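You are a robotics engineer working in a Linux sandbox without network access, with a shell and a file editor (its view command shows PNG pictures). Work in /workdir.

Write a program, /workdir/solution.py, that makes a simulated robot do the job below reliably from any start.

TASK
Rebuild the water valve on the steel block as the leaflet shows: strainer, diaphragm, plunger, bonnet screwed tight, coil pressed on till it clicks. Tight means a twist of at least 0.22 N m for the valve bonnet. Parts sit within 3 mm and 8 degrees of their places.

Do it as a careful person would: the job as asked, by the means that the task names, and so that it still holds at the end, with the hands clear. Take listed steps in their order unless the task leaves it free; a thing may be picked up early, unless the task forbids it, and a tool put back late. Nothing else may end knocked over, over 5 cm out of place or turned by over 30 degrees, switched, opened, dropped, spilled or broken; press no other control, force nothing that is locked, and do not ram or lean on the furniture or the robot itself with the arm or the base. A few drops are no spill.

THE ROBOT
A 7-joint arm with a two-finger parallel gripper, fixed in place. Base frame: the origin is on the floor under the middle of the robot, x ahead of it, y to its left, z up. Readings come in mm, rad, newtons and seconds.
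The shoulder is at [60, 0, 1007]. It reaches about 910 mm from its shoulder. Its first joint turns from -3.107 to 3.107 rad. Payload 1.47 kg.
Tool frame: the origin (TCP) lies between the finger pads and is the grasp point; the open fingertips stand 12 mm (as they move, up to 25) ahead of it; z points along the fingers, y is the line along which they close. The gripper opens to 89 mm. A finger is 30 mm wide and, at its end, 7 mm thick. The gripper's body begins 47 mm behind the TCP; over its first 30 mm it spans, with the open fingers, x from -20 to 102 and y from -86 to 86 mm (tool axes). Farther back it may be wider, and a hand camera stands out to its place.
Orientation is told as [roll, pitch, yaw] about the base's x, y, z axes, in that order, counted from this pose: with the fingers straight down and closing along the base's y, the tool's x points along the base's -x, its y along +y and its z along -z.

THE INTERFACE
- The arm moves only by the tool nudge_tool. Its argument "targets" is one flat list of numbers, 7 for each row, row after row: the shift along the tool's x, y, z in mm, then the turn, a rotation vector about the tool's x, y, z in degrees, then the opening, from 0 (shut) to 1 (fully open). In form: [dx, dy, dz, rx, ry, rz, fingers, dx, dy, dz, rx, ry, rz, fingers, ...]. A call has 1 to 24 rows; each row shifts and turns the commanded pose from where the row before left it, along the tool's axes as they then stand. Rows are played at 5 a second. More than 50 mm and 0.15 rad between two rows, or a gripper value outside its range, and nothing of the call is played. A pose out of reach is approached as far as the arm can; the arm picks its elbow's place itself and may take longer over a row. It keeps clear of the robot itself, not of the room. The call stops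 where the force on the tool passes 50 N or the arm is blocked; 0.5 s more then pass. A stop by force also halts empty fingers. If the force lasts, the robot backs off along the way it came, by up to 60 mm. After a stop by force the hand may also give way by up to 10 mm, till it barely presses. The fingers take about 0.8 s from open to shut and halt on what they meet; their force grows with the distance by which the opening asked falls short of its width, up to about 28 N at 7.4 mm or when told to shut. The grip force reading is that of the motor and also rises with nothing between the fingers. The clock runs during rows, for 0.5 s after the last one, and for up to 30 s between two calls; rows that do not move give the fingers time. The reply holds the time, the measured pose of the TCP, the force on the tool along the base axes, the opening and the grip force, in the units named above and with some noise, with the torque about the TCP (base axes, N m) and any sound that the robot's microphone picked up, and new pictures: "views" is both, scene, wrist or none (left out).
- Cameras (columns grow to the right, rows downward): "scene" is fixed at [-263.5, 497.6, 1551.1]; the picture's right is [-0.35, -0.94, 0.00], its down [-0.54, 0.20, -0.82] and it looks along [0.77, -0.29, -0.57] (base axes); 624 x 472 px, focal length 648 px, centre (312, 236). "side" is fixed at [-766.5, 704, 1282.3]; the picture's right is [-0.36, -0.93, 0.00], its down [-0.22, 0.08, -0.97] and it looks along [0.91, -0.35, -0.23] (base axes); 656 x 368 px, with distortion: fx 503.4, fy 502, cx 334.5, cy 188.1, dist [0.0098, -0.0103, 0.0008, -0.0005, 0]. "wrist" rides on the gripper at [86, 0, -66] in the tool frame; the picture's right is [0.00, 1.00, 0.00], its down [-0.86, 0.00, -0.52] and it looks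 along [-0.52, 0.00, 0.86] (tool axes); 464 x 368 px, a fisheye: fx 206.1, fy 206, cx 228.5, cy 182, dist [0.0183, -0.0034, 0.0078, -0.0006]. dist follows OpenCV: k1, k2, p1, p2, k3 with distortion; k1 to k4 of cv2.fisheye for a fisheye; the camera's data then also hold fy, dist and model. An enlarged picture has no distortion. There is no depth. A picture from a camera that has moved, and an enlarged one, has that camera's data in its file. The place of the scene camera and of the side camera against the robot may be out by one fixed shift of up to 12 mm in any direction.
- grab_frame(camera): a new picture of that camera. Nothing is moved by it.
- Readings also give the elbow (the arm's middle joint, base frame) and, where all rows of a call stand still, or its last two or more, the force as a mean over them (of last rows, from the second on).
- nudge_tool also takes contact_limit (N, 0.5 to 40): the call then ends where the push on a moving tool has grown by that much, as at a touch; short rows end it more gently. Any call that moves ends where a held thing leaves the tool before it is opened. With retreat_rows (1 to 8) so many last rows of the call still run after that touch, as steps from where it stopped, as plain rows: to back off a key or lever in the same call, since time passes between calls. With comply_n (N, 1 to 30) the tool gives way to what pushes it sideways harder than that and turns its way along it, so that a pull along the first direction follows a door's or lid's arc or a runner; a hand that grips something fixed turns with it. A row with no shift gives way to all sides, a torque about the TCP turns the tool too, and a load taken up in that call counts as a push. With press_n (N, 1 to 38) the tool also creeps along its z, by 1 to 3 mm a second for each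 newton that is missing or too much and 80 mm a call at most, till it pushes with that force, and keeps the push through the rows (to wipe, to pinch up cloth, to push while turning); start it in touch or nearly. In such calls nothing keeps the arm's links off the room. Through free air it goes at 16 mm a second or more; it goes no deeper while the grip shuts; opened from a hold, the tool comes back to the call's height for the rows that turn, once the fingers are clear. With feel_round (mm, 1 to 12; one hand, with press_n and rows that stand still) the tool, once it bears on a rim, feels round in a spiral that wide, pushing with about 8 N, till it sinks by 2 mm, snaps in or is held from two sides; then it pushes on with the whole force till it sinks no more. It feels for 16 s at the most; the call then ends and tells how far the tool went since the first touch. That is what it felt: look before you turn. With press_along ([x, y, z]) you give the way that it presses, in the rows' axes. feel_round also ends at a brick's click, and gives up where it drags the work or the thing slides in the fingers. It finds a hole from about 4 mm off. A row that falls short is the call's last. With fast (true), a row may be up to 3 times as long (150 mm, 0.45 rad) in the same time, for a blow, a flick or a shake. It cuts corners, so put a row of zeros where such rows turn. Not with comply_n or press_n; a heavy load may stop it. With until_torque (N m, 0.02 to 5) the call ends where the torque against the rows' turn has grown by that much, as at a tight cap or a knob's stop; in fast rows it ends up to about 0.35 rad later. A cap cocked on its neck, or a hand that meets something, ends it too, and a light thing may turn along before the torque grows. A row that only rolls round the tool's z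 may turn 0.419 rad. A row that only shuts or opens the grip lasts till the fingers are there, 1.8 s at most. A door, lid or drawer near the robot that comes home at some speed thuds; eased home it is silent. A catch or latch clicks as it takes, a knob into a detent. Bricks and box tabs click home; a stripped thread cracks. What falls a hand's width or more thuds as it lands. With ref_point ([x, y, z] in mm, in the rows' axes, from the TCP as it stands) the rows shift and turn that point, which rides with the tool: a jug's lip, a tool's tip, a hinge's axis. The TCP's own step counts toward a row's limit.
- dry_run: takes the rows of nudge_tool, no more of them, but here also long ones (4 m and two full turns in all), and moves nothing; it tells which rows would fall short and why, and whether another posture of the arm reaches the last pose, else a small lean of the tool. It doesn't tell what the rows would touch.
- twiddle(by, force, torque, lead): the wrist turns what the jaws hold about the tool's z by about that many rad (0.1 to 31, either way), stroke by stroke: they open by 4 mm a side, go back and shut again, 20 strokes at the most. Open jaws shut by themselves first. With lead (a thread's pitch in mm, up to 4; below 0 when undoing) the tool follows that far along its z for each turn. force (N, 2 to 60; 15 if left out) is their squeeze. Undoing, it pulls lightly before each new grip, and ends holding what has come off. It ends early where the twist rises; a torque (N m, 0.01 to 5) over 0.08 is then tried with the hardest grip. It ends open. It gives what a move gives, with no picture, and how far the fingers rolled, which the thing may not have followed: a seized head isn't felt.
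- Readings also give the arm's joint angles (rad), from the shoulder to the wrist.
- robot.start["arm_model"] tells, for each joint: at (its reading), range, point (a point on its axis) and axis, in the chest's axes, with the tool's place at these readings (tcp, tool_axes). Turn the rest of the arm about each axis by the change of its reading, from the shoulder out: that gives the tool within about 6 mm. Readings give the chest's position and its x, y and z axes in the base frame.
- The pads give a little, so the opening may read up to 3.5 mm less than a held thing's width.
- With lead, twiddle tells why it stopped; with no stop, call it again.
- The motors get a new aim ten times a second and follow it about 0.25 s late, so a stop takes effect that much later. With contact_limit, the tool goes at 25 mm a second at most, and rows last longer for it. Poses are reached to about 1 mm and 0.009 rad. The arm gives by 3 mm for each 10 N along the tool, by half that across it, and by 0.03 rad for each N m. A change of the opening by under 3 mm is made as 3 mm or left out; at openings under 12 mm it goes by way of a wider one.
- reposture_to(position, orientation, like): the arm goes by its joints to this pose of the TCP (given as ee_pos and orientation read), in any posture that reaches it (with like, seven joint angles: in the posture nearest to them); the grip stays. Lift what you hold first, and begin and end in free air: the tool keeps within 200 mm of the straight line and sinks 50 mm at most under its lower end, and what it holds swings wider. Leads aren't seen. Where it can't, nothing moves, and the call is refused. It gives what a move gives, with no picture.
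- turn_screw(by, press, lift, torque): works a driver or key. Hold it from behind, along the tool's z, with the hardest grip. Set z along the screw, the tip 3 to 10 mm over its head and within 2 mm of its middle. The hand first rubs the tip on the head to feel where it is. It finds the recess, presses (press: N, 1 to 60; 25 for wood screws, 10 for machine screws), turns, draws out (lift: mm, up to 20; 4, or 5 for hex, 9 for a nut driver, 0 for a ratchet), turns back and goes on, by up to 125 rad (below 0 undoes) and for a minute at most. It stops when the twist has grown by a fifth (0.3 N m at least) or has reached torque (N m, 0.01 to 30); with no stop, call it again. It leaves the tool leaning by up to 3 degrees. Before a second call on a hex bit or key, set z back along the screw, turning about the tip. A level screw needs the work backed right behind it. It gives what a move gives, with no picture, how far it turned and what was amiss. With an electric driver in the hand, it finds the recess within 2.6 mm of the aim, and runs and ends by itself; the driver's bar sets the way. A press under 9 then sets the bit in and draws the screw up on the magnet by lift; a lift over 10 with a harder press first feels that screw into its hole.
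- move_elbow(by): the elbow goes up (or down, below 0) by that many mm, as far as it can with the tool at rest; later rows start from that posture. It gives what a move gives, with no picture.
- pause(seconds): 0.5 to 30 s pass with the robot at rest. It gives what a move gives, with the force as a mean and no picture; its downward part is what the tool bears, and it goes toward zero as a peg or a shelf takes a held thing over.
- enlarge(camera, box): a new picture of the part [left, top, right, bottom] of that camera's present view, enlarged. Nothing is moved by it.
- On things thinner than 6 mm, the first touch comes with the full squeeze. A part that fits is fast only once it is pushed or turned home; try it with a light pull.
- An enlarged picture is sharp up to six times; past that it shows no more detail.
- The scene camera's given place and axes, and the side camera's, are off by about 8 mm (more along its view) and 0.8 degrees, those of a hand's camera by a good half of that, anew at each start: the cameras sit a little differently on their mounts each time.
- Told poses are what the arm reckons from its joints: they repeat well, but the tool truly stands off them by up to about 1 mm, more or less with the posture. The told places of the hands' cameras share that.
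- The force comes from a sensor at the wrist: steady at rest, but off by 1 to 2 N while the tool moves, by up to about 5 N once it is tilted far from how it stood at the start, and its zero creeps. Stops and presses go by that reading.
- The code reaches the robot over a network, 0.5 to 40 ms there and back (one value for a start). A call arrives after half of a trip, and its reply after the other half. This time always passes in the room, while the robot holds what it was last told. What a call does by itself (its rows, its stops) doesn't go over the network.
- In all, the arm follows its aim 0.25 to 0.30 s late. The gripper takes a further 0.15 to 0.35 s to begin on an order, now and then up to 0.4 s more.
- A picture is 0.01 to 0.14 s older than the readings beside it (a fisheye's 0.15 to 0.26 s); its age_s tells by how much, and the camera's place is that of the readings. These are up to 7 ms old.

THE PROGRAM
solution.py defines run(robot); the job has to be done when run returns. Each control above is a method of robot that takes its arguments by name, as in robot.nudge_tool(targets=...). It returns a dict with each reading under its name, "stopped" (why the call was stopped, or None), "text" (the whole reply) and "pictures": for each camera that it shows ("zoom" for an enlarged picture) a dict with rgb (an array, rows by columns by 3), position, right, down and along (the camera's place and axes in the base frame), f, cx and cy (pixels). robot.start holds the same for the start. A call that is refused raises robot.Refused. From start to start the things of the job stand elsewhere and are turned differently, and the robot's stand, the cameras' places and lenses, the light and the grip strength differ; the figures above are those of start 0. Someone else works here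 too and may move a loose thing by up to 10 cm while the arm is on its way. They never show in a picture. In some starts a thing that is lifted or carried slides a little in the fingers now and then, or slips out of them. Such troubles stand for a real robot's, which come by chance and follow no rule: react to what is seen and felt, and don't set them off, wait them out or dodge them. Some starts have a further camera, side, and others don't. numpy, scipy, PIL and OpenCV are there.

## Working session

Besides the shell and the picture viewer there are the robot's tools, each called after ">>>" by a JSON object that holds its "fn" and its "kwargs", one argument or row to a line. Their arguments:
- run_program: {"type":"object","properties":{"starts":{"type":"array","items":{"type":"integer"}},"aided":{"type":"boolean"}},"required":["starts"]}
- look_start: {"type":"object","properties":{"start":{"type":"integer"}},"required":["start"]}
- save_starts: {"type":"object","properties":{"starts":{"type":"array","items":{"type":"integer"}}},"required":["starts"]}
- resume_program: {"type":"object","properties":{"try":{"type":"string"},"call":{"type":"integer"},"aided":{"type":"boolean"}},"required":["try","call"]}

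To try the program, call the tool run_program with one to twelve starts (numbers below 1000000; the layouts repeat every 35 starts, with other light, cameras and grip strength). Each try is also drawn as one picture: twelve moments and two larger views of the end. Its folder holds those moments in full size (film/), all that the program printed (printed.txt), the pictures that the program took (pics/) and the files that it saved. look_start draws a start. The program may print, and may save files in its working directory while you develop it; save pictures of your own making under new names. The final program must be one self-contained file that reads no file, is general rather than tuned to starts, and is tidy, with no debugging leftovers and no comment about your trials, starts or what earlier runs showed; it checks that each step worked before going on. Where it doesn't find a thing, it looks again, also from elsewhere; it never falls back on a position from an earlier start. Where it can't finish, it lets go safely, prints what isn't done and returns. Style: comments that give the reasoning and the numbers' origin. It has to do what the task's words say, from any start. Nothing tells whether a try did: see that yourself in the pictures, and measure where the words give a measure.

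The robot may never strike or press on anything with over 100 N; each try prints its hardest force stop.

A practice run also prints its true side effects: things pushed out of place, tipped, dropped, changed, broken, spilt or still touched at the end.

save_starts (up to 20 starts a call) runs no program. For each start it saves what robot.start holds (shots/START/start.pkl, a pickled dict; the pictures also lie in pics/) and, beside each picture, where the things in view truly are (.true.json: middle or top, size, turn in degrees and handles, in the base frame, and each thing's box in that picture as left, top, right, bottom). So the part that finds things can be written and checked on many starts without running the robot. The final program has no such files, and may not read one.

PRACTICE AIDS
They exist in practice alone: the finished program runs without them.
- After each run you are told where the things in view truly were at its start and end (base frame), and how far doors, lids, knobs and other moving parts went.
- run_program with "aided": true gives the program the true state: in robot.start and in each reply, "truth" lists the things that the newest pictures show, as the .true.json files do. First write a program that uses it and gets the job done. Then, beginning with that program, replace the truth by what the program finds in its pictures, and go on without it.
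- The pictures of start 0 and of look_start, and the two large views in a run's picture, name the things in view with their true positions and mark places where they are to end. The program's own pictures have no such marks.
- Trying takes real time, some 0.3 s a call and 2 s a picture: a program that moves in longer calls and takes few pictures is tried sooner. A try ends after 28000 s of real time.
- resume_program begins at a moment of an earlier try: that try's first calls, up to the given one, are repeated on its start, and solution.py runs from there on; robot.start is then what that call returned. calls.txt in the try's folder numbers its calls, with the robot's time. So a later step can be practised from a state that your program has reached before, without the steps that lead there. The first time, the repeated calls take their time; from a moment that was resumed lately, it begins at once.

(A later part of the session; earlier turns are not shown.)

View /workdir/v/a.png

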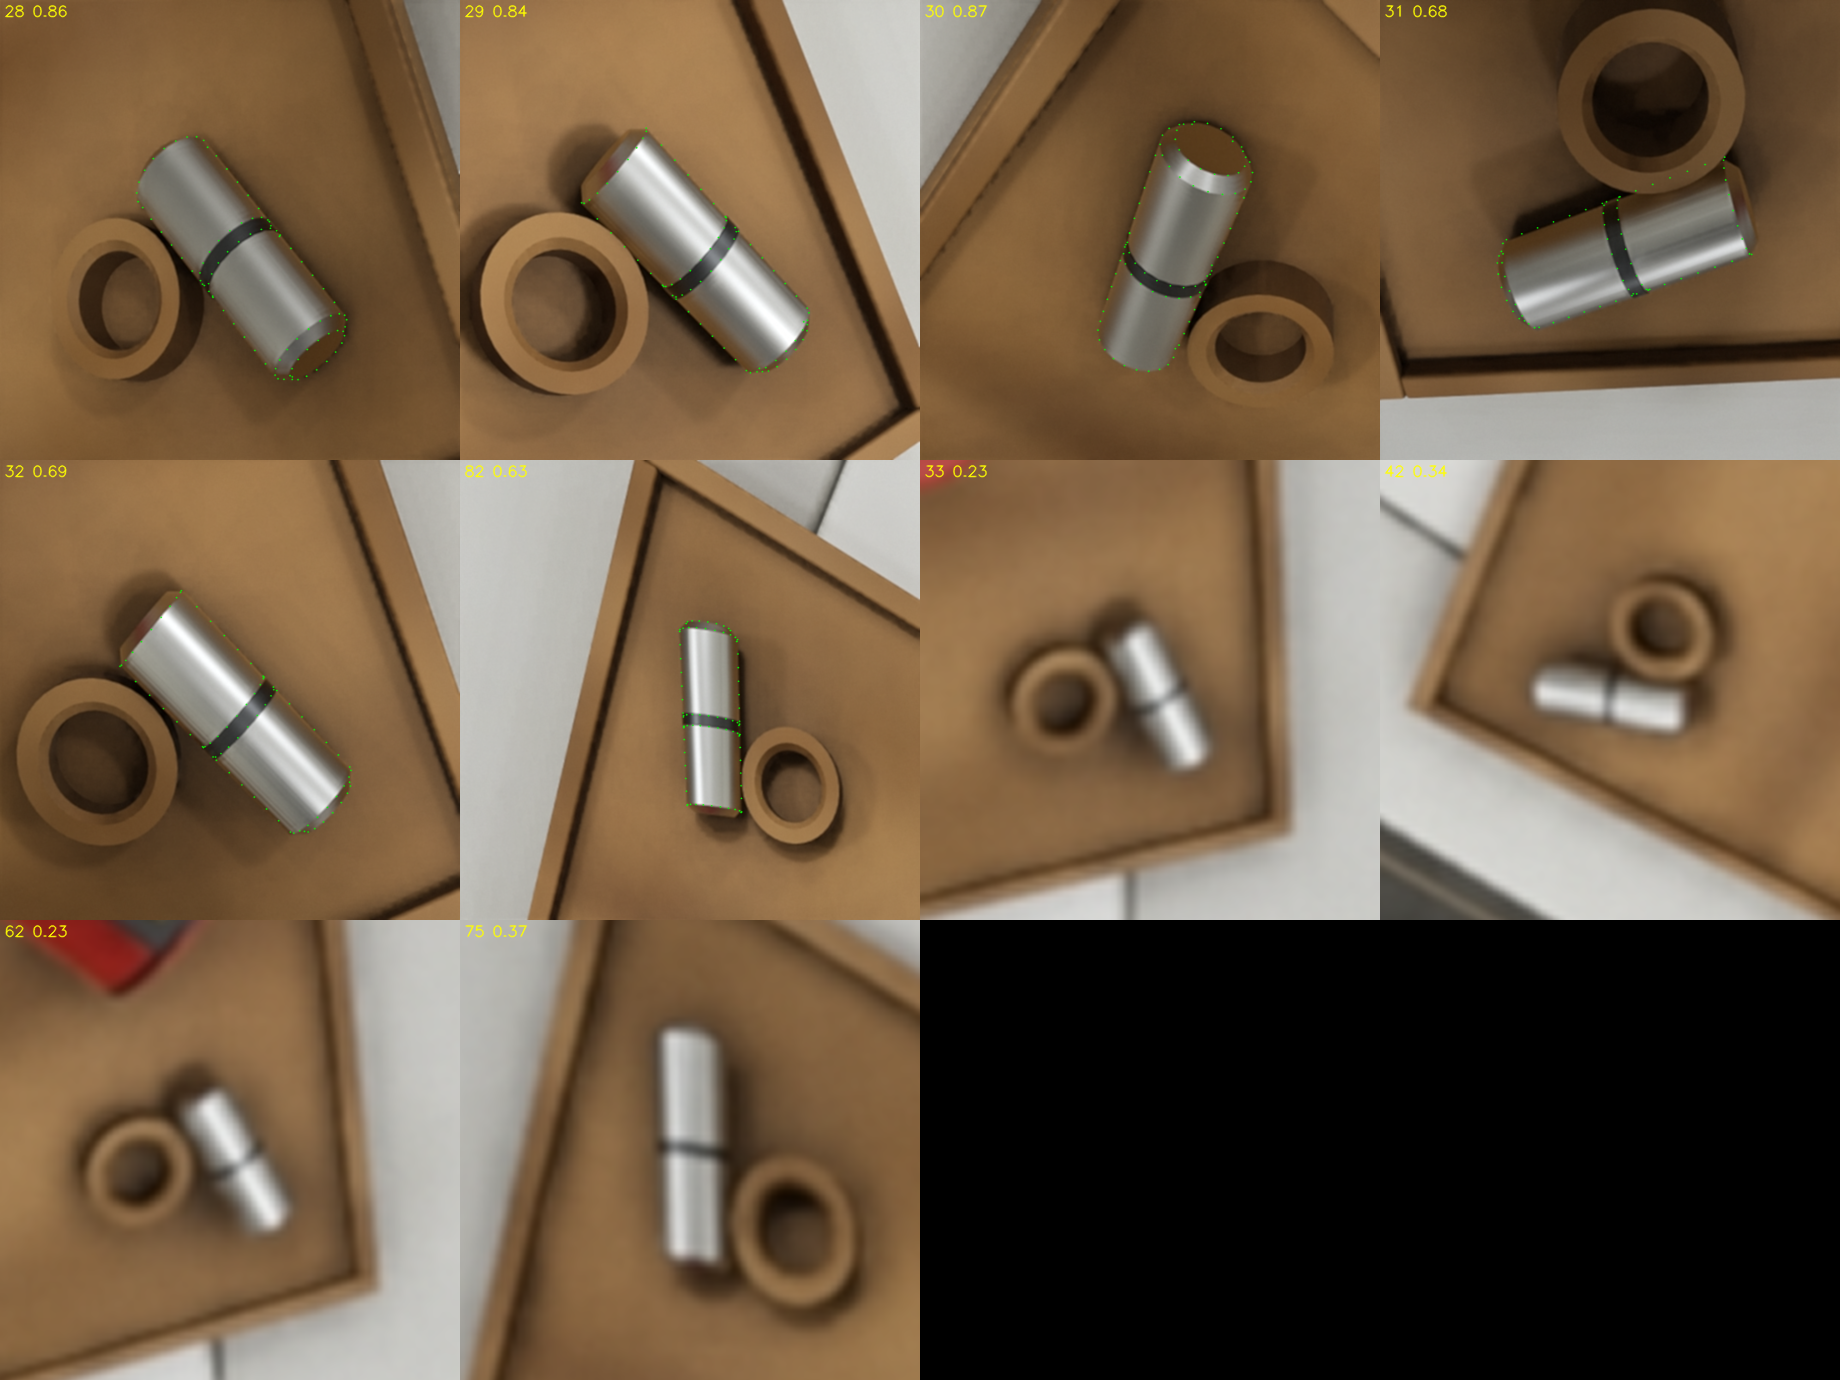

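```bash
cd /workdir && wc -l src/*.py && cat build.sh && cat src/1_*.py src/2_*.py
```

```text
   214 src/1_geometry.py
   141 src/2_models.py
   289 src/3_vision.py
   156 src/4_arm.py
   285 src/5_bench.py
   260 src/6_finder.py
   304 src/7_hands.py
   268 src/8_job.py
  1917 total
#!/bin/bash
cd /workdir; python3 - "$@" <<'P'
import glob,sys
fs=sorted(glob.glob('src/[1-9]_*.py'))
if 'dbg' in sys.argv: fs+=['dev/tail.py','dev/tail2.py']
open('solution.py','w').write('\n\n\n'.join(open(f).read().strip('\n') for f in fs)+'\n')
P
python3 -c "import solution" 
"""Rebuilds the water valve: strainer, diaphragm, plunger, bonnet and coil.

Every thing is a small model made of tubes and boxes. It is found by searching
pictures for the model's edges and measured by fitting those edges. The same
models keep the hand and the arm clear of everything that is not being handled.

Lengths are in mm, angles in rad, forces in N. A pose is a 4 x 4 matrix, in the
base frame unless its name says otherwise.
"""
from contextlib import suppress
from functools import partial
from itertools import chain, product

import cv2
import numpy as np
from numpy.linalg import inv, norm
from scipy.spatial import cKDTree
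from scipy.spatial.transform import Rotation

DEG = np.pi / 180
UP = np.array([0.0, 0.0, 1.0])
FINGERS_DOWN = np.diag([-1.0, 1.0, -1.0])  # the tool's axes at orientation zero


class GiveUp(Exception):
    """The job cannot be finished; the message says why."""


class Upset(Exception):
    """A step went wrong in a way that a fresh look and another go may mend."""


# ---------------------------------------------------------------- poses

def turn(x=0.0, y=0.0, z=0.0):
    """The pose that turns by the rotation vector (x, y, z)."""
    pose = np.eye(4)
    pose[:3, :3] = cv2.Rodrigues(np.array([x, y, z], float))[0]
    return pose


def shift(x=0.0, y=0.0, z=0.0):
    pose = np.eye(4)
    pose[:3, 3] = x, y, z
    return pose


def pose_of(position, axes=np.eye(3)):
    pose = shift(*position)
    pose[:3, :3] = axes
    return pose


def nudged(six):
    """The pose made of a shift (first three) and a rotation vector (last three)."""
    return shift(*six[:3]) @ turn(*six[3:])


def rotvec(pose):
    return Rotation.from_matrix(pose[:3, :3]).as_rotvec()


def carry(pose, points):
    return points @ pose[:3, :3].T + pose[:3, 3]


def unit(vectors):
    return vectors / np.maximum(norm(vectors, axis=-1, keepdims=True), 1e-9)


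def wrap(angle, period=2 * np.pi):
    return (angle + period / 2) % period - period / 2


def heading(vector):
    return np.arctan2(vector[1], vector[0])


def tilt_of(pose):
    """How far the pose's z axis stands from upright."""
    return np.arccos(np.clip(pose[2, 2], -1, 1))


def circle(count):
    return np.arange(count) * 2 * np.pi / count


def grid(reach, step):
    """Level offsets on a square grid that covers +-reach."""
    ticks = np.arange(-reach + step / 2, reach, step)
    return np.array([(x, y, 0.0) for x in ticks for y in ticks])


# ---------------------------------------------------------------- solids

SKIN = 0.25  # a line of sight that grazes a solid by less than this still passes


def slab_span(start, way, low, high):
    """The stretch of start + t * way that lies between low and high."""
    way = np.where(np.abs(way) < 1e-9, 1e-9, way)
    a, b = (low - start) / way, (high - start) / way
    return np.minimum(a, b), np.maximum(a, b)


class Box:
    def __init__(self, xs, ys, zs):
        self.low, self.high = np.sort(np.array([xs, ys, zs], float), axis=1).T

    def hides(self, points, ways):
        first, last = slab_span(points, ways, self.low + SKIN, self.high - SKIN)
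        return np.maximum(first.max(1), 0) < np.minimum(last.min(1), 1)

    def distance(self, points):
        out = np.maximum(self.low - points, points - self.high)
        return norm(np.maximum(out, 0), axis=-1) + np.minimum(out.max(-1), 0)

    def surface(self, step):
        ticks = [np.linspace(a, b, int((b - a) / step) + 2) for a, b in zip(self.low, self.high)]
        points = np.stack(np.meshgrid(*ticks), -1).reshape(-1, 3)
        return points[self.distance(points) > -1e-6]


class Tube:
    """An upright cylinder about (x, 0), hollow if it has a bore."""

    def __init__(self, radius, zs, bore=0.0, x=0.0):
        self.radius, self.zs, self.bore, self.axis = radius, zs, bore, np.array([x, 0.0])

    def span_within(self, radius, points, ways):
        off, ways = points[:, :2] - self.axis, ways[:, :2]
        square = (ways ** 2).sum(1) + 1e-9
        nearest = -(off * ways).sum(1) / square
        half = np.sqrt(np.maximum(nearest ** 2 - ((off ** 2).sum(1) - radius ** 2) / square, 0))
        return nearest - half, nearest + half

    def hides(self, points, ways):
        first, last = slab_span(points[:, 2], ways[:, 2], self.zs[0] + SKIN, self.zs[1] - SKIN)
        enters, leaves = self.span_within(self.radius - SKIN, points, ways)
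        first, last = np.maximum(np.maximum(first, enters), 0), np.minimum(np.minimum(last, leaves), 1)
        if not self.bore:
            return first < last
        enters, leaves = self.span_within(self.bore + SKIN, points, ways)
        return (first < last) & ((first < enters) | (last > leaves))

    def distance(self, points):
        aside = norm(points[..., :2] - self.axis, axis=-1) - self.radius
        along = np.maximum(self.zs[0] - points[..., 2], points[..., 2] - self.zs[1])
        return np.hypot(np.maximum(aside, 0), np.maximum(along, 0)) + np.minimum(np.maximum(aside, along), 0)

    def surface(self, step):
        heights = np.linspace(*self.zs, int((self.zs[1] - self.zs[0]) / step) + 2)
        return np.vstack([ring(self.radius, z, self.axis[0], step)[:, :3] for z in heights])


# An edge is a table of samples: three columns for a point, three for the edge's direction there.

def ring(radius, z, x=0.0, step=2.0):
    angles = circle(max(16, int(2 * np.pi * radius / step)))
    cos, sin = np.cos(angles), np.sin(angles)
    return np.c_[x + radius * cos, radius * sin, z + 0 * cos, -sin, cos, 0 * cos]


def line(a, b, step=2.0):
    a, b = np.array(a, float), np.array(b, float)
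    count = max(2, int(norm(b - a) / step))
    along = (np.arange(count) + 1.0) / (count + 1)  # corners are left out: they have no direction
    return np.c_[a + along[:, None] * (b - a), np.tile(unit(b - a), (count, 1))]


def rectangle(xs, ys, z, step=2.0):
    corners = [(xs[0], ys[0], z), (xs[1], ys[0], z), (xs[1], ys[1], z), (xs[0], ys[1], z)]
    return np.vstack([line(corners[i - 1], corners[i], step) for i in range(4)])


def box_edges(xs, ys, zs):
    posts = [line((x, y, zs[0]), (x, y, zs[1])) for x in xs for y in ys]
    return np.vstack(posts + [rectangle(xs, ys, z) for z in zs])


class Thing:
    """Solids and their visible edges, in the thing's own frame, and where it is (None: not known)."""

    def __init__(self, name, solids, edges=(), walls=(), pose=None):
        self.name, self.solids, self.walls, self.pose = name, solids, walls, pose
        self.edges = np.vstack([np.zeros((0, 6)), *edges])
        self.squeeze = 1.0  # a soft thing is narrower along its y while it is held

    def hides(self, points, eye, pose=None):
        back = inv(self.pose if pose is None else pose)
        points = carry(back, points)
        ways = carry(back, eye) - points
        return np.any([solid.hides(points, ways) for solid in self.solids], axis=0)

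    def distance(self, points):
        points = carry(inv(self.pose), points)
        return np.min([solid.distance(points) for solid in self.solids], axis=0)

    def outline(self, pose, eye, others=()):
        """The edge samples that show from eye, with the two sides of each round wall."""
        own_eye = carry(inv(pose), eye)
        edges = [self.edges]
        for radius, low, high in self.walls:
            spread = np.arccos(min(1.0, radius / max(norm(own_eye[:2]), 1e-6)))
            for angle in heading(own_eye) + spread, heading(own_eye) - spread:
                x, y = radius * np.cos(angle), radius * np.sin(angle)
                edges.append(line((x, y, low), (x, y, high)))
        edges = np.vstack(edges)
        edges = edges[~self.hides(carry(pose, edges[:, :3]), eye, pose)] * np.tile([1, self.squeeze, 1], 2)
        for other in others:
            edges = edges[~other.hides(carry(pose, edges[:, :3]), eye)]
        return edges


# ---------------------------------------------------------------- the things
# Sizes are the parts' own, measured in close pictures to about 0.2 mm.

INLET_X, CHAMBER_X = -42.0, 20.0
BOARD_SIZE, BOARD_FLOOR, BOARD_RIM = (200.0, 140.0), 8.0, 14.0


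def valve_body():
    """Origin under the middle of the steel block, x towards the outlet, the label at -y."""
    solids = [Box((-85, 85), (-55, 55), (0, 13)), Box((-56, 56), (-28, 28), (13, 15.7)),
              Box((INLET_X, CHAMBER_X), (-10, 10), (15, 36)), Box((CHAMBER_X, 66), (-6, 6), (24, 36)),
              Tube(18, (15, 44), x=CHAMBER_X), Tube(18, (44, 53), 14.3, CHAMBER_X),
              Tube(13, (15, 42), x=INLET_X), Tube(13, (42, 55), 9.5, INLET_X)]
    edges = [rectangle((-85, 85), (-55, 55), 12.8, 6), rectangle((-42, 42), (-48, -34), 14.2, 4),
             rectangle((-55.9, 55.9), (-27.9, 27.9), 15.7, 5),
             ring(18, 53.2, CHAMBER_X), ring(14.3, 52.7, CHAMBER_X), ring(3.9, 44, CHAMBER_X),
             ring(13, 56, INLET_X), ring(9.5, 54.75, INLET_X), ring(5.9, 42.1, INLET_X)]
    return Thing("valve body", solids, edges)


def parts_board():
    """A tray with a ring-shaped socket on its floor. The ring's edges tell which way round it lies."""
    xs, ys = [(-side / 2, side / 2) for side in BOARD_SIZE]
    rims = [Box((x, x - 4 * np.sign(x)), ys, (0, BOARD_RIM)) for x in xs]
    rims += [Box(xs, (y, y - 4 * np.sign(y)), (0, BOARD_RIM)) for y in ys]
    socket = Box((51.5, 69.5), (-42.5, -24.5), (0, 15))
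    edges = [ring(radius, 15, step=1.5) + (60.5, -33.5, 0, 0, 0, 0) for radius in (6, 9)]
    return Thing("board", [Box(xs, ys, (0, BOARD_FLOOR)), *rims, socket], edges)


class Part(Thing):
    """A valve part. Its origin is the middle of its base and z is its axis.

    seat     its origin in the body's frame when it has been put in
    mouth    the height in that frame at which its base can first meet the valve
    rim      the lowest height in that frame at which its base can be caught on a rim
    grip     from above: (width held, fingertips' height over the base, place on the pads along tool x)
    waists   from the side: (width held, from, to along the axis)
    tips     the angles from upright, in degrees, at which it can also come to rest
    rights   the lean, in degrees, from which it safely rocks upright: well short of its tipping point
    key      the edges that show its turn about z, and repeat the turn after which it looks the same
    soft     whether it flattens in the grip (to a little over half its width) and springs back
    """

    def __init__(self, name, solids, edges, walls, seat, mouth, rim, grip, waists, tips, rights,
                 colour=None, key=(), repeat=0.0, soft=False):
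        super().__init__(name, solids, [*edges, *key], walls)
        self.seat, self.mouth, self.rim, self.grip, self.waists = shift(*seat), mouth, rim, grip, waists
        self.tips, self.rights, self.colour, self.soft = tips, rights * DEG, colour, soft
        self.key, self.repeat = Thing("key", solids, key), repeat
        self.skin = np.vstack([solid.surface(4.0) for solid in solids])
        self.height = self.skin[:, 2].max()
        self.size = norm(self.skin - self.height / 2 * UP, axis=1).max()
        self.mirages = []  # places where it seemed to be, but a closer look said no

    def middle(self, pose=None):
        return carry(self.pose if pose is None else pose, self.height / 2 * UP)

    def spins(self, degrees):
        return [turn(z=spin) for spin in np.arange(0, self.repeat or 1e-3, degrees * DEG)]

    def resting(self, pose):
        """The pose moved so that the part's middle is over the origin and it touches the ground there."""
        return shift(*-self.middle(pose)[:2], -carry(pose, self.skin)[:, 2].min()) @ pose

    def stances(self, tip):
        """The ways to rest on level ground with the axis tipped by so many degrees."""
        lying = 0 < tip < 180
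        return [self.resting(turn(z=yaw) @ turn(y=tip * DEG) @ spin)
                for yaw in circle(24 if lying else 1) for spin in self.spins(60 if lying else 20)]


def valve_parts():
    """In the leaflet's order. Tab along the body, terminal away from the label: both are yaw 0."""
    tab = (-7.4, 7.4), (-1.95, 1.95), (12.9, 26.4)
    terminal = (-8.9, 8.9), (13, 21.9), (8.1, 23.8)
    pins = [line((x, 22, 18.4), (x, 28, 18.4), 1.5) for x in (-5.4, -4.6, 4.6, 5.4)]
    strainer = Part(
        "strainer", [Tube(9.1, (0, 12.9)), Box(*tab)],
        [ring(9.1, z) for z in (1.15, 2.8, 10.7, 12.9)], [(9.1, 1, 12.9)],
        seat=(INLET_X, 0, 42), mouth=56, rim=51, grip=(3.9, 16.5, 5), waists=[(18.2, 1, 12.9)],
        tips=(90,), rights=24, colour="blue", key=[box_edges(*tab)], repeat=np.pi)
    diaphragm = Part(
        "diaphragm", [Tube(14, (0, 3.2)), Tube(8, (3, 12.5)), Tube(8, (12.5, 19.5), 5.6)],
        [ring(14, 3), ring(8, 4.1), ring(8, 20.1), ring(5.55, 18.9)], [(8, 4.1, 20)],
        seat=(CHAMBER_X, 0, 44), mouth=54, rim=51, grip=(16, 12.5, 4), waists=[(16, 4, 20), (28, 0, 3.2)],
        tips=(110, 180), rights=48, colour="black", soft=True)
    plunger = Part(
        "plunger", [Tube(5, (0, 26.8)), Tube(3.8, (26, 28))],
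        [ring(5, z, step=1.5) for z in (0.8, 12.8, 14.4, 26.8)] + [ring(3.8, 28, step=1.5)], [(5, 1, 26.8)],
        seat=(CHAMBER_X, 0, 57), mouth=64, rim=63, grip=(10, 13, 5), waists=[(10, 1, 26.8)],
        tips=(90,), rights=10)
    bonnet = Part(
        "bonnet", [Tube(22.7, (0, 19), 19), Tube(22.7, (12, 19)), Tube(13, (19, 23)), Tube(7.5, (23, 54.5)),
                   Tube(5.9, (54, 56))],
        [ring(23, 0.3), ring(23, 19.1), ring(13, 23.1), ring(13, 20.1), ring(7.5, 23.1), ring(7.5, 54.5),
         ring(5.9, 56)], [(23, 0.5, 19), (7.5, 23, 54.5)],
        seat=(CHAMBER_X, 0, 51), mouth=86, rim=54, grip=(46, 8, 0), waists=[(15, 24, 54.5)],
        tips=(90, 113), rights=20)
    coil = Part(
        "coil", [Tube(16, (0, 27.2), 8), Box(*terminal)],
        [ring(16, z) for z in (2.85, 25.15, 27.15)] + [ring(8, 28), ring(8, 0)], [(16, 1, 27)],
        seat=(CHAMBER_X, 0, 67.8), mouth=100, rim=75, grip=(32, 9, 0), waists=[(32, 1, 27)],
        tips=(90, 180), rights=28, colour="red", key=[box_edges(*terminal), *pins], repeat=2 * np.pi)
    return [strainer, diaphragm, plunger, bonnet, coil]


FULL_OPENING = 88.7
EMPTY = 1.2  # shut fingers with nothing between them read less than this
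PAD_HALF = 15.0
CAMERA_AT = np.array([86.0, 0.0, -66.0])


def fingertip(opening):
    """How far the tips stand ahead of the TCP: 55 mm links carry them, 12 mm open and 25 mm shut."""
    return np.sqrt(55 ** 2 - (opening / 2 - 8.9) ** 2) - 30


def finger_boxes(opening):
    """Each finger's pad, its backing, and the link that rises outward from it."""
    boxes, tip = [], fingertip(opening)
    for side in -1, 1:
        for half, inner, outer, front, back in ((PAD_HALF, 0, 7, 0, 40), (8, 7, 13.5, 9, 50),
                                                (14, 0, 22, 40, 75), (6, 20, 36, 48, 95), (6, 36, 51, 57, 100)):
            ys = side * (opening / 2 + inner), side * (opening / 2 + outer)
            boxes.append(Box((-half, half), ys, (tip - back, tip - front)))
    return boxes


# The gripper's body and flange, the box on its back, the camera and the camera's strut.
HAND_BOXES = [Box((-26, 26), (-52, 52), (-85, -47)), Box((-38, 38), (-53, 53), (-200, -85)),
              Box((-56, -30), (-17, 17), (-120, -83)), Box((74, 108), (-13, 13), (-99, -66)),
              Box((38, 76), (-7, 7), (-128, -90))]
HAND_SKIN = np.vstack([box.surface(22.0) for box in HAND_BOXES])


def hand_skin(opening):
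    return np.vstack([HAND_SKIN] + [box.surface(7.0 if i % 5 < 2 else 14.0)
                                    for i, box in enumerate(finger_boxes(opening))])
```

```bash
cd /workdir && cat src/3_*.py src/4_*.py
```

```text
# ---------------------------------------------------------------- pictures

EDGE_BINS = 8


class View:
    """A picture with its camera.

    mend is the hand camera's mounting error, shared by all its views and filled in by the
    calibration; fingers are what stood in the way when the picture was taken.
    """

    def __init__(self, picture, mend=np.eye(4), fingers=None):
        self.rgb, self.mend, self.fingers = picture["rgb"], mend, [fingers] if fingers else []
        u, _, vt = np.linalg.svd(np.array([picture["right"], picture["down"], picture["along"]], float).T)
        self.told = pose_of(picture["position"], u @ vt)
        self.focal = np.array([picture["f"], picture.get("fy", picture["f"])])
        self.centre = np.array([picture["cx"], picture["cy"]]) - 0.5  # told from the pixel's corner
        self.fisheye = np.array(picture["dist"]) if picture.get("model") == "fisheye" else None
        self.size = np.array(self.rgb.shape[1::-1])
        smooth = cv2.GaussianBlur(self.rgb.astype(np.float32), (0, 0), 0.8)
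        self.slopes = [cv2.Sobel(smooth, -1, dx, 1 - dx, scale=1 / 8) for dx in (1, 0)]
        self.steepness = np.sqrt((self.slopes[0] ** 2 + self.slopes[1] ** 2).sum(2))
        self.grain = max(float(np.percentile(self.steepness, 35)), 0.6)  # most of a picture is blank

    @property
    def camera(self):
        return self.told @ self.mend

    @property
    def eye(self):
        return self.camera[:3, 3]

    def bend(self, angle):
        return 1 + np.polyval(np.r_[self.fisheye[::-1], 0], angle ** 2)

    def project(self, points, camera=None):
        seen = carry(inv(self.camera if camera is None else camera), points)
        if self.fisheye is None:
            return seen[..., :2] / np.maximum(seen[..., 2:], 1.0) * self.focal + self.centre
        aside = norm(seen[..., :2], axis=-1, keepdims=True) + 1e-9
        angle = np.arctan2(aside, seen[..., 2:])
        return seen[..., :2] / aside * angle * self.bend(angle) * self.focal + self.centre

    def rays(self, pixels):
        flat = (np.asarray(pixels, float) - self.centre) / self.focal
        aside = norm(flat, axis=-1, keepdims=True) + 1e-9
        angle = np.arctan(aside) if self.fisheye is None else aside / self.bend(aside / self.bend(aside))
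        return np.concatenate([flat / aside * np.sin(angle), np.cos(angle)], -1) @ self.camera[:3, :3].T

    def on_level(self, pixels, height):
        rays = self.rays(pixels)
        return self.eye + rays * (height - self.eye[2]) / np.minimum(rays[..., 2:], -0.05)

    def inside(self, pixels, margin=3):
        return ((pixels >= margin) & (pixels < self.size - 1 - margin)).all(-1)

    def scale(self, point):
        """Pixels to the mm around a point."""
        pixels = self.project(np.array([point, point + self.camera[:3, 0]]))
        return norm(pixels[1] - pixels[0])

    def traced(self, thing, pose, others=()):
        """A thing's visible edge points (own frame), their pixels, and the edges' normals there."""
        edges = thing.outline(pose, self.eye, [*others, *self.fingers])
        pixels = self.project(carry(pose, edges[:, :3]))
        along = unit(self.project(carry(pose, edges[:, :3] + 0.1 * edges[:, 3:])) - pixels)
        return edges[:, :3], pixels, along[:, ::-1] * (1, -1)

    def slope(self, pixels, ways):
        """The colour's steepness at rows of pixels, each row along its own way."""
        pixels = pixels.astype(np.float32)
        gx, gy = [cv2.remap(s, pixels, None, cv2.INTER_CUBIC) for s in self.slopes]
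        return norm(gx * ways[:, None, :1] + gy * ways[:, None, 1:], axis=2)

    def edge_maps(self, slack):
        """For each of EDGE_BINS directions: how well an edge of it shows within slack pixels, 0 to 1.

        Part of the mean over all directions is taken off, or clutter would match everything.
        """
        strength = np.minimum(self.steepness / (8 * self.grain), 1) * (self.steepness > 2.5 * self.grain)
        kernel = cv2.getStructuringElement(cv2.MORPH_ELLIPSE, (2 * int(slack) + 1,) * 2)
        maps = []
        for angle in circle(EDGE_BINS) / 2:
            share = norm(self.slopes[0] * np.cos(angle) + self.slopes[1] * np.sin(angle), axis=2)
            share /= self.steepness + 1e-6
            maps.append(cv2.dilate((strength * share ** 8).astype(np.float32), kernel))
        maps = np.array([cv2.GaussianBlur(m, (0, 0), 0.3 + slack / 3) for m in maps])
        return maps - 0.5 * maps.mean(0)

    def colour(self, name):
        """Where the picture has this colour, once its bright greys (the table) are made white."""
        rgb = cv2.GaussianBlur(self.rgb.astype(np.float32), (0, 0), 0.7) + 4
        light = rgb.mean(2)
        greys = (np.ptp(rgb, axis=2) < 0.3 * light) & (light > 30)
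        bright = greys & (light >= np.percentile(light[greys], 70)) if greys.any() else light > 0
        r, g, b = np.moveaxis(rgb / np.median(rgb[bright], axis=0), 2, 0)
        return {"wood": (b < 0.68 * r) & (g > 0.5 * r) & (g < 0.88 * r) & (b < 0.9 * g) & (r > 0.2),
                "red": (g < 0.48 * r) & (b < 0.52 * r) & (r > 0.2),
                "blue": (r < 0.55 * b) & (g < 0.85 * b) & (b > 0.25),
                "black": np.maximum(np.maximum(r, g), b) < 0.33}[name]


def search(view, thing, stances, cells, reach, step, others=(), plane=np.eye(3)):
    """Tries a thing at every grid point within reach of each cell, in each stance.

    The grid is level, or spanned by the first two rows of plane. Returns (score, pose) for the
    best try of each cell, the best first. What shows of the thing is worked out once a cell,
    as it hardly changes within one.
    """
    if not len(cells):
        return []
    maps = view.edge_maps(max(1.0, 0.6 * step * view.scale(np.mean(cells, axis=0))))
    offsets, found = grid(reach, step) @ plane, []
    for cell in cells:
        tries = []
        for stance in stances:
            pose = shift(*cell) @ stance
            points, _, normals = view.traced(thing, pose, others)
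            if len(points) < 20:
                continue
            some = np.linspace(0, len(points) - 1, min(len(points), 90)).astype(int)
            bins = np.round(np.arctan2(normals[some, 1], normals[some, 0]) * EDGE_BINS / np.pi).astype(int)
            pixels = view.project(carry(pose, points[some]) + offsets[:, None])
            u, v = np.moveaxis(np.clip(np.round(pixels), 0, view.size - 1).astype(int), 2, 0)
            scores = (maps[bins % EDGE_BINS, v, u] * view.inside(pixels)).mean(1)
            tries.append((scores.max(), shift(*offsets[scores.argmax()]) @ pose))
        found += sorted(tries, key=lambda entry: -entry[0])[:1]
    return sorted(found, key=lambda entry: -entry[0])


class Match:
    """The picture's edges that lie nearest to a thing's, within reach pixels."""

    def __init__(self, view, thing, pose, reach, others=()):
        points, pixels, normals = view.traced(thing, pose, others)
        shown = view.inside(pixels)
        self.view, self.points, self.pixels, self.normals = view, points[shown], pixels[shown], normals[shown]
        self.sought = self.normals
        if not shown.any():
            return
        steps = np.arange(-np.ceil(reach) - 0.5, np.ceil(reach) + 0.6, 0.5)
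        probes = self.pixels[:, None] + self.normals[:, None] * steps[:, None]
        across, along = view.slope(probes, self.normals), view.slope(probes, self.normals[:, ::-1] * (1, -1))
        here = across[:, 1:-1]
        peaks = (here > across[:, :-2]) & (here >= across[:, 2:])
        peaks &= (here > 2.5 * view.grain) & (here > 1.8 * along[:, 1:-1])
        worth = peaks * np.sqrt(here) * np.exp(-(steps[1:-1] / reach) ** 2)
        rows, best = np.arange(len(worth)), worth.argmax(1) + 1
        before, top, after = (across[rows, best + k] for k in (-1, 0, 1))
        offsets = steps[best] + 0.25 * (before - after) / np.minimum(before - 2 * top + after, -1e-6)
        hit = worth.max(1) > 0
        self.pixels = (self.pixels + self.normals * offsets[:, None])[hit]
        self.points, self.normals = self.points[hit], self.normals[hit]

    def misses(self, pose, camera_change=np.eye(4)):
        pixels = self.view.project(carry(pose, self.points), self.view.camera @ camera_change)
        return ((pixels - self.pixels) * self.normals).sum(1)


def adjust(misses, doubt, start, noise):
    """Robust least squares for a few unknowns, each expected within its doubt of zero."""
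    values = np.array(start, float)
    for _ in range(4):
        now = misses(values)
        slopes = np.array([misses(values + 1e-3 * d) - now for d in np.diag(doubt)]).T * 1e3
        # Neighbouring edge samples err together, so four of them count as one.
        weights = 0.25 / (noise ** 2 + now ** 2)
        normal = slopes.T @ (slopes * weights[:, None]) + np.eye(len(values))
        values -= doubt * np.linalg.solve(normal, slopes.T @ (weights * now) + values / doubt)
    return values


def fit(views, thing, guess, doubt, reach, others=(), about=None):
    """Fits a thing's edges, which lie within reach mm of the guess.

    doubt tells how far the guess may be out along and round the axes of the frame `about`
    (the thing's own if left out). Returns the pose and the share of its edges that show there.
    """
    about = guess if about is None else about
    doubt, inner = np.maximum(doubt, 1e-4), inv(about) @ guess
    scales = [view.scale(guess[:3, 3]) for view in views]

    def posed(six):
        return about @ nudged(six) @ inner

    six, fine = np.zeros(6), 0.3 if len(views) == 1 else 0.5  # the arm's error differs from view to view
    for mm in *np.geomspace(reach, fine + 0.05, 5), fine + 0.05:
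        reaches = [max(1.5, mm * scale) for scale in scales]
        matches = [Match(view, thing, posed(six), px, others) for view, px in zip(views, reaches)]
        if sum(len(match.points) for match in matches) < 12:
            return guess, 0.0
        six = adjust(lambda v: np.concatenate([m.misses(posed(v)) for m in matches]), doubt, six,
                     max(0.5, np.mean(reaches) / 3))
    # The share is that of the direction in which it is lowest: one long straight edge proves nothing.
    found = np.vstack([m.normals[np.abs(m.misses(posed(six))) < max(0.8, fine * scale)]
                       for m, scale in zip(matches, scales)])
    sought = np.vstack([match.sought for match in matches])
    shares = np.linalg.eigvals(np.linalg.solve(sought.T @ sought + 2 * np.eye(2), found.T @ found))
    return posed(six), shares.real.min()


def crossing(eyes, points):
    """The point nearest to the lines of sight from each eye through its point."""
    across = [np.eye(3) - np.outer(way, way) for way in unit(np.subtract(points, eyes))]
    return np.linalg.solve(sum(across), sum(a @ eye for a, eye in zip(across, eyes)))


def find_board(view, height=None):
    """The board's pose from its wooden outline, or None. Its known size tells its height if that is not given."""
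    wood = cv2.morphologyEx(view.colour("wood").astype(np.uint8), cv2.MORPH_OPEN, np.ones((2, 2)))
    wood = cv2.morphologyEx(wood, cv2.MORPH_CLOSE, np.ones((3, 3)))
    best, least = None, 0.15
    for contour in cv2.findContours(wood, cv2.RETR_EXTERNAL, cv2.CHAIN_APPROX_NONE)[0]:
        pixels = contour[:, 0].astype(float)
        if cv2.contourArea(contour) < 600 or not view.inside(pixels, 1).all():
            continue
        level = view.eye[2] - 500 if height is None else height + BOARD_RIM - 3
        outline = view.on_level(pixels, level)[:, :2].astype(np.float32)
        middle, sides, angle = cv2.minAreaRect(outline)
        ratios = np.sort(sides)[::-1] / BOARD_SIZE
        top = np.r_[middle, level]
        if height is None:
            top, ratios = view.eye + (top - view.eye) / ratios.mean(), ratios / ratios.mean()
        # A wrong shape, ragged corners and a hollow outline all count against a patch.
        area = sides[0] * sides[1]
        fault = np.abs(ratios - 1).max() + 0.6 * (1 - cv2.contourArea(cv2.convexHull(outline)) / area)
        fault += 0.2 * (1 - cv2.contourArea(outline) / area)
        if fault < least:
            yaw = (angle + 90 * (sides[0] < sides[1])) * DEG
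            best, least = shift(*top - (BOARD_RIM - 3) * UP) @ turn(z=yaw), fault
    return best


def patches(view, pixels):
    """The 9 x 9 grey values round each of the rows of pixels, scaled so that a dot product tells likeness."""
    spots = pixels.astype(np.float32)[:, :, None] + grid(4.5, 1)[:, :2].astype(np.float32)
    grey = cv2.remap(view.rgb.mean(2, dtype=np.float32), spots.reshape(len(spots), -1, 2), None, cv2.INTER_LINEAR)
    grey = grey.reshape(spots.shape[:3])
    return unit(grey - grey.mean(2, keepdims=True))


def stereo_points(first, second):
    """Corners of the first view, each placed along its ray where the second view clearly shows it too."""
    corners = cv2.goodFeaturesToTrack(cv2.cvtColor(first.rgb, cv2.COLOR_RGB2GRAY), 1200, 0.01, 3)
    nearness, points = np.linspace(1 / 2000, 1 / 80, 170), [np.zeros((0, 3))]  # steps of half a pixel
    for here in np.array_split(corners, len(corners) // 100 + 1) if corners is not None else []:
        tries = first.eye + first.rays(here) / nearness[:, None]
        likeness = (patches(first, here) * patches(second, second.project(tries))).sum(2)
        rows, best = np.arange(len(here)), likeness[:, 1:-1].argmax(1) + 1
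        before, top, after = (likeness[rows, best + k] for k in (-1, 0, 1))
        rival = np.where(np.abs(np.arange(len(nearness)) - best[:, None]) > 4, likeness, 0).max(1)
        best = best + 0.5 * np.clip((before - after) / np.minimum(before - 2 * top + after, -1e-6), -1, 1)
        depth = 1 / np.interp(best, np.arange(len(nearness)), nearness)
        clear = (top > 0.88) & (1 - rival > 2.5 * (1 - top))
        points.append((first.eye + first.rays(here[:, 0]) * depth[:, None])[clear])
    points = np.vstack(points)
    return points[~np.any([f.hides(points, view.eye) for view in (first, second) for f in view.fingers], axis=0)]


def leaning_sheet(points, table, eye):
    """The leaflet as a thick slab behind the plane that most of the raised corners share, or None."""
    random, best = np.random.default_rng(0), np.zeros(len(points), bool)
    high = points[:, 2] > table + 75  # lower ones may belong to the valve or its parts
    for _ in range(300 * (high.sum() >= 12)):
        a, b, c = random.choice(points[high], 3, replace=False)
        normal = unit(np.cross(b - a, c - a))
        near = np.abs((points - a) @ normal) < 5
        # Its stand leans it at about 60 degrees.
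        if 0.3 < abs(normal[2]) < 0.7 and near.sum() + near[high].sum() > best.sum() + best[high].sum():
            best = near
    if best.sum() < 25 or best[high].sum() < 12:
        return None
    middle = points[best].mean(0)
    normal = np.linalg.svd(points[best] - middle, full_matrices=False)[2][2]
    normal *= np.sign(normal[2])
    level = unit(np.cross(UP, normal))
    slope = np.cross(normal, level)
    pose = pose_of(middle - slope * (middle[2] - table) / slope[2], np.c_[level, slope, normal])
    along = carry(inv(pose), points[best])[:, 0]
    along = along[np.abs(along - np.median(along)) < 400]
    # It is an A3 sheet whose print ends within 20 mm of its edges. An end close to the camera was
    # seen whole; at a far end the rest of the 420 mm may be hidden. 130 mm behind it take in its stand.
    ends = np.array([along.min(), along.max()])
    seen = np.abs(ends - carry(inv(pose), eye)[0]) < 150
    ends += np.where(seen & ~seen[::-1], 20, max(20, 400 - np.ptp(ends))) * (-1, 1)
    return Thing("leaflet", [Box(ends, (0, 310), (-130, 3))], pose=pose)


# ---------------------------------------------------------------- the arm

class Joints:
    """The arm's own model, to know beforehand where its joints and links would go."""

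    def __init__(self, start):
        model = start["arm_model"]
        self.chest = pose_of(start["chest position"], np.array(start["chest axes"], float).T)
        self.at, self.limits = np.array(model["at"]), np.array(model["range"])
        self.points, self.axes = np.array(model["point"], float), unit(np.array(model["axis"], float))
        self.tool = pose_of(model["tcp"], np.array(model["tool_axes"], float).T)
        self.shoulder = carry(self.chest, self.points[0])
        self.span = norm(self.points[3] - self.points[1]) + norm(self.points[5] - self.points[3])

    def forward(self, angles):
        pose, points, axes = self.chest, [], []
        for point, axis, change in zip(self.points, self.axes, angles - self.at):
            points.append(carry(pose, point))
            axes.append(pose[:3, :3] @ axis)
            step = turn(*axis * change)
            step[:3, 3] = point - step[:3, :3] @ point
            pose = pose @ step
        return pose @ self.tool, np.array(points), np.array(axes)

    def solve(self, angles, goal):
        """The angles and joint places that give this pose with the least change, or None.

        Straight, the arm is neither exact nor stiff, so the last 3 mm of its span stay unused.
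        """
        for _ in range(25):
            tool, points, axes = self.forward(angles)
            # A turn counts as the way that it makes at 250 mm, the hand's length.
            error = np.r_[goal[:3, 3] - tool[:3, 3], 250 * cv2.Rodrigues(goal[:3, :3] @ tool[:3, :3].T)[0][:, 0]]
            if norm(error) < 1:
                return (angles, points) if norm(points[5] - points[1]) < self.span - 3 else None
            slopes = np.c_[np.cross(axes, tool[:3, 3] - points), 250 * axes].T
            change = slopes.T @ np.linalg.solve(slopes @ slopes.T + 25 * np.eye(6), error)
            angles = angles + change * min(1, 0.5 / np.abs(change).max())
        return None

    def allowed(self, angles, spare=0.0):
        """Clear of the joints' ends, and of a straight wrist, through which joints 5 and 7 would spin."""
        within = np.abs(angles - self.limits.mean(1)) < np.ptp(self.limits, axis=1) / 2 - 0.15 - spare
        return within.all() and angles[5] > 0.2 + spare


def split(pose):
    """A tool pose as its yaw and the tilt (a rotation vector in the base's axes) that follows the yaw."""
    z, w = Rotation.from_matrix(pose[:3, :3] @ FINGERS_DOWN).as_quat()[2:]
    yaw = 2 * np.arctan2(z, w)
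    return yaw, rotvec(pose @ inv(tool_pose((0, 0, 0), yaw)))


def tool_pose(position, yaw, tilt=(0, 0, 0)):
    return shift(*position) @ turn(*tilt) @ turn(z=yaw) @ pose_of((0, 0, 0), FINGERS_DOWN)


def between(start, goal, step=35.0, swing=0.14, long_way=False):
    """Poses along the straight line to the goal, at most step mm and swing rad apart."""
    (yaw, tilt), (last_yaw, last_tilt) = split(start), split(goal)
    way, spin = goal[:3, 3] - start[:3, 3], wrap(last_yaw - yaw)
    spin -= 2 * np.pi * np.sign(spin) * long_way
    count = int(max(norm(way) / step, (abs(spin) + norm(last_tilt - tilt)) / swing)) + 1
    return [tool_pose(start[:3, 3] + t * way, yaw + t * spin, tilt + t * (last_tilt - tilt))
            for t in np.arange(1, count + 1) / count]


class Arm:
    """The robot's controls in terms of poses."""

    def __init__(self, robot):
        self.robot, self.joints = robot, Joints(robot.start)
        self.mend, self.heard, self.dropped = np.eye(4), "", False
        self.read(robot.start)
        self.lens = View(robot.start["pictures"]["wrist"])
        self.mount = inv(self.tool) @ self.lens.told
        self.aim, self.opening = self.tool, min(self.width, FULL_OPENING)

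    def read(self, reply):
        axes = Rotation.from_euler("xyz", reply["orientation"]).as_matrix() @ FINGERS_DOWN
        self.tool, self.angles = pose_of(reply["ee_pos"], axes), np.array(reply["joint angles"])
        self.width, self.torque = reply["width"], np.array(reply["ft_torque"])
        self.heard += str(reply.get("heard") or "")
        self.dropped |= "left the tool" in (reply["stopped"] or "")
        return reply["stopped"]

    def play(self, poses, **limits):
        """Goes through the poses. Returns why the arm stopped early, or None."""
        for first in range(0, len(poses), 24):
            rows = []
            for pose in poses[first:first + 24]:
                # The robot rounds each row's shift to 0.1 mm; what that leaves out goes into the next row.
                step = inv(self.aim) @ pose
                shifts, turns = np.round(step[:3, 3], 1), np.round(rotvec(step) / DEG, 2)
                self.aim = self.aim @ nudged([*shifts, *turns * DEG])
                rows += [*shifts, *turns, self.opening / FULL_OPENING]
            stopped = self.read(self.robot.nudge_tool(targets=[float(x) for x in rows], **limits))
            if stopped:
                self.aim = self.tool
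                return stopped
        return None

    def move(self, poses):
        """A move through free air that ends at rest, so that readings and pictures agree."""
        stopped = self.play(poses + poses[-1:] * 2)
        if stopped:
            raise Upset(f"the move was stopped ({stopped})")
        # Rows count from the robot's own aim. Beyond its usual error, that aim is not where ours is.
        gap = inv(self.aim) @ self.tool
        if norm(gap[:3, 3]) > 1.5 or norm(rotvec(gap)) > 0.012:
            self.aim = self.tool

    def feel(self, *goals, force, step=2.0):
        """Creeps through the goals till the push has grown by force. Returns whether it did."""
        poses = [pose for a, b in zip((self.aim, *goals), goals) for pose in between(a, b, step)]
        stopped = self.play(poses, contact_limit=force)
        if stopped and "as much as was asked" not in stopped:
            raise Upset(f"the move was stopped ({stopped})")
        return bool(stopped)

    def raise_elbow(self):
        """Loops of the hand let the elbow drift sideways, and joints 1 and 3 towards their ends."""
        if abs(self.angles[2]) > 0.45 and abs(self.angles[1]) > 0.25:
            with suppress(self.robot.Refused):
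                self.read(self.robot.move_elbow(by=250))
            self.move([self.aim])

    def back_off(self, distance):
        """Draws the hand back along the fingers, as far of the distance as the arm reaches."""
        poses = between(self.aim, self.aim @ shift(z=-distance), 6)
        self.move([self.aim] + [pose for pose in poses if self.joints.solve(self.angles, pose)])

    def corrected(self, goal):
        """The aim that brings the tool, as it now stands off its aim, to the goal."""
        return shift(*self.aim[:3, 3] - self.tool[:3, 3]) @ goal

    def set_opening(self, opening):
        self.opening = float(np.clip(opening, 0, FULL_OPENING))
        self.play([self.aim])

    def view(self, picture):
        return View(picture, self.mend, Thing("fingers", finger_boxes(self.width) + HAND_BOXES[:1], pose=self.tool))

    def look(self):
        return self.view(self.robot.grab_frame(camera="wrist")["pictures"]["wrist"])

    def zoom(self, point, radius):
        """An enlarged picture of what lies within radius of the point."""
        camera = self.tool @ self.mount @ self.mend
        middle = self.lens.project(np.asarray(point), camera)
        half = np.clip(self.lens.focal[0] * radius / norm(point - camera[:3, 3]), 24, 125)
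        middle = np.clip(middle, half, self.lens.size - half)
        box = [int(x) for x in (*middle - half, *middle + half)]
        return self.view(self.robot.enlarge(camera="wrist", box=box)["pictures"]["zoom"])
```

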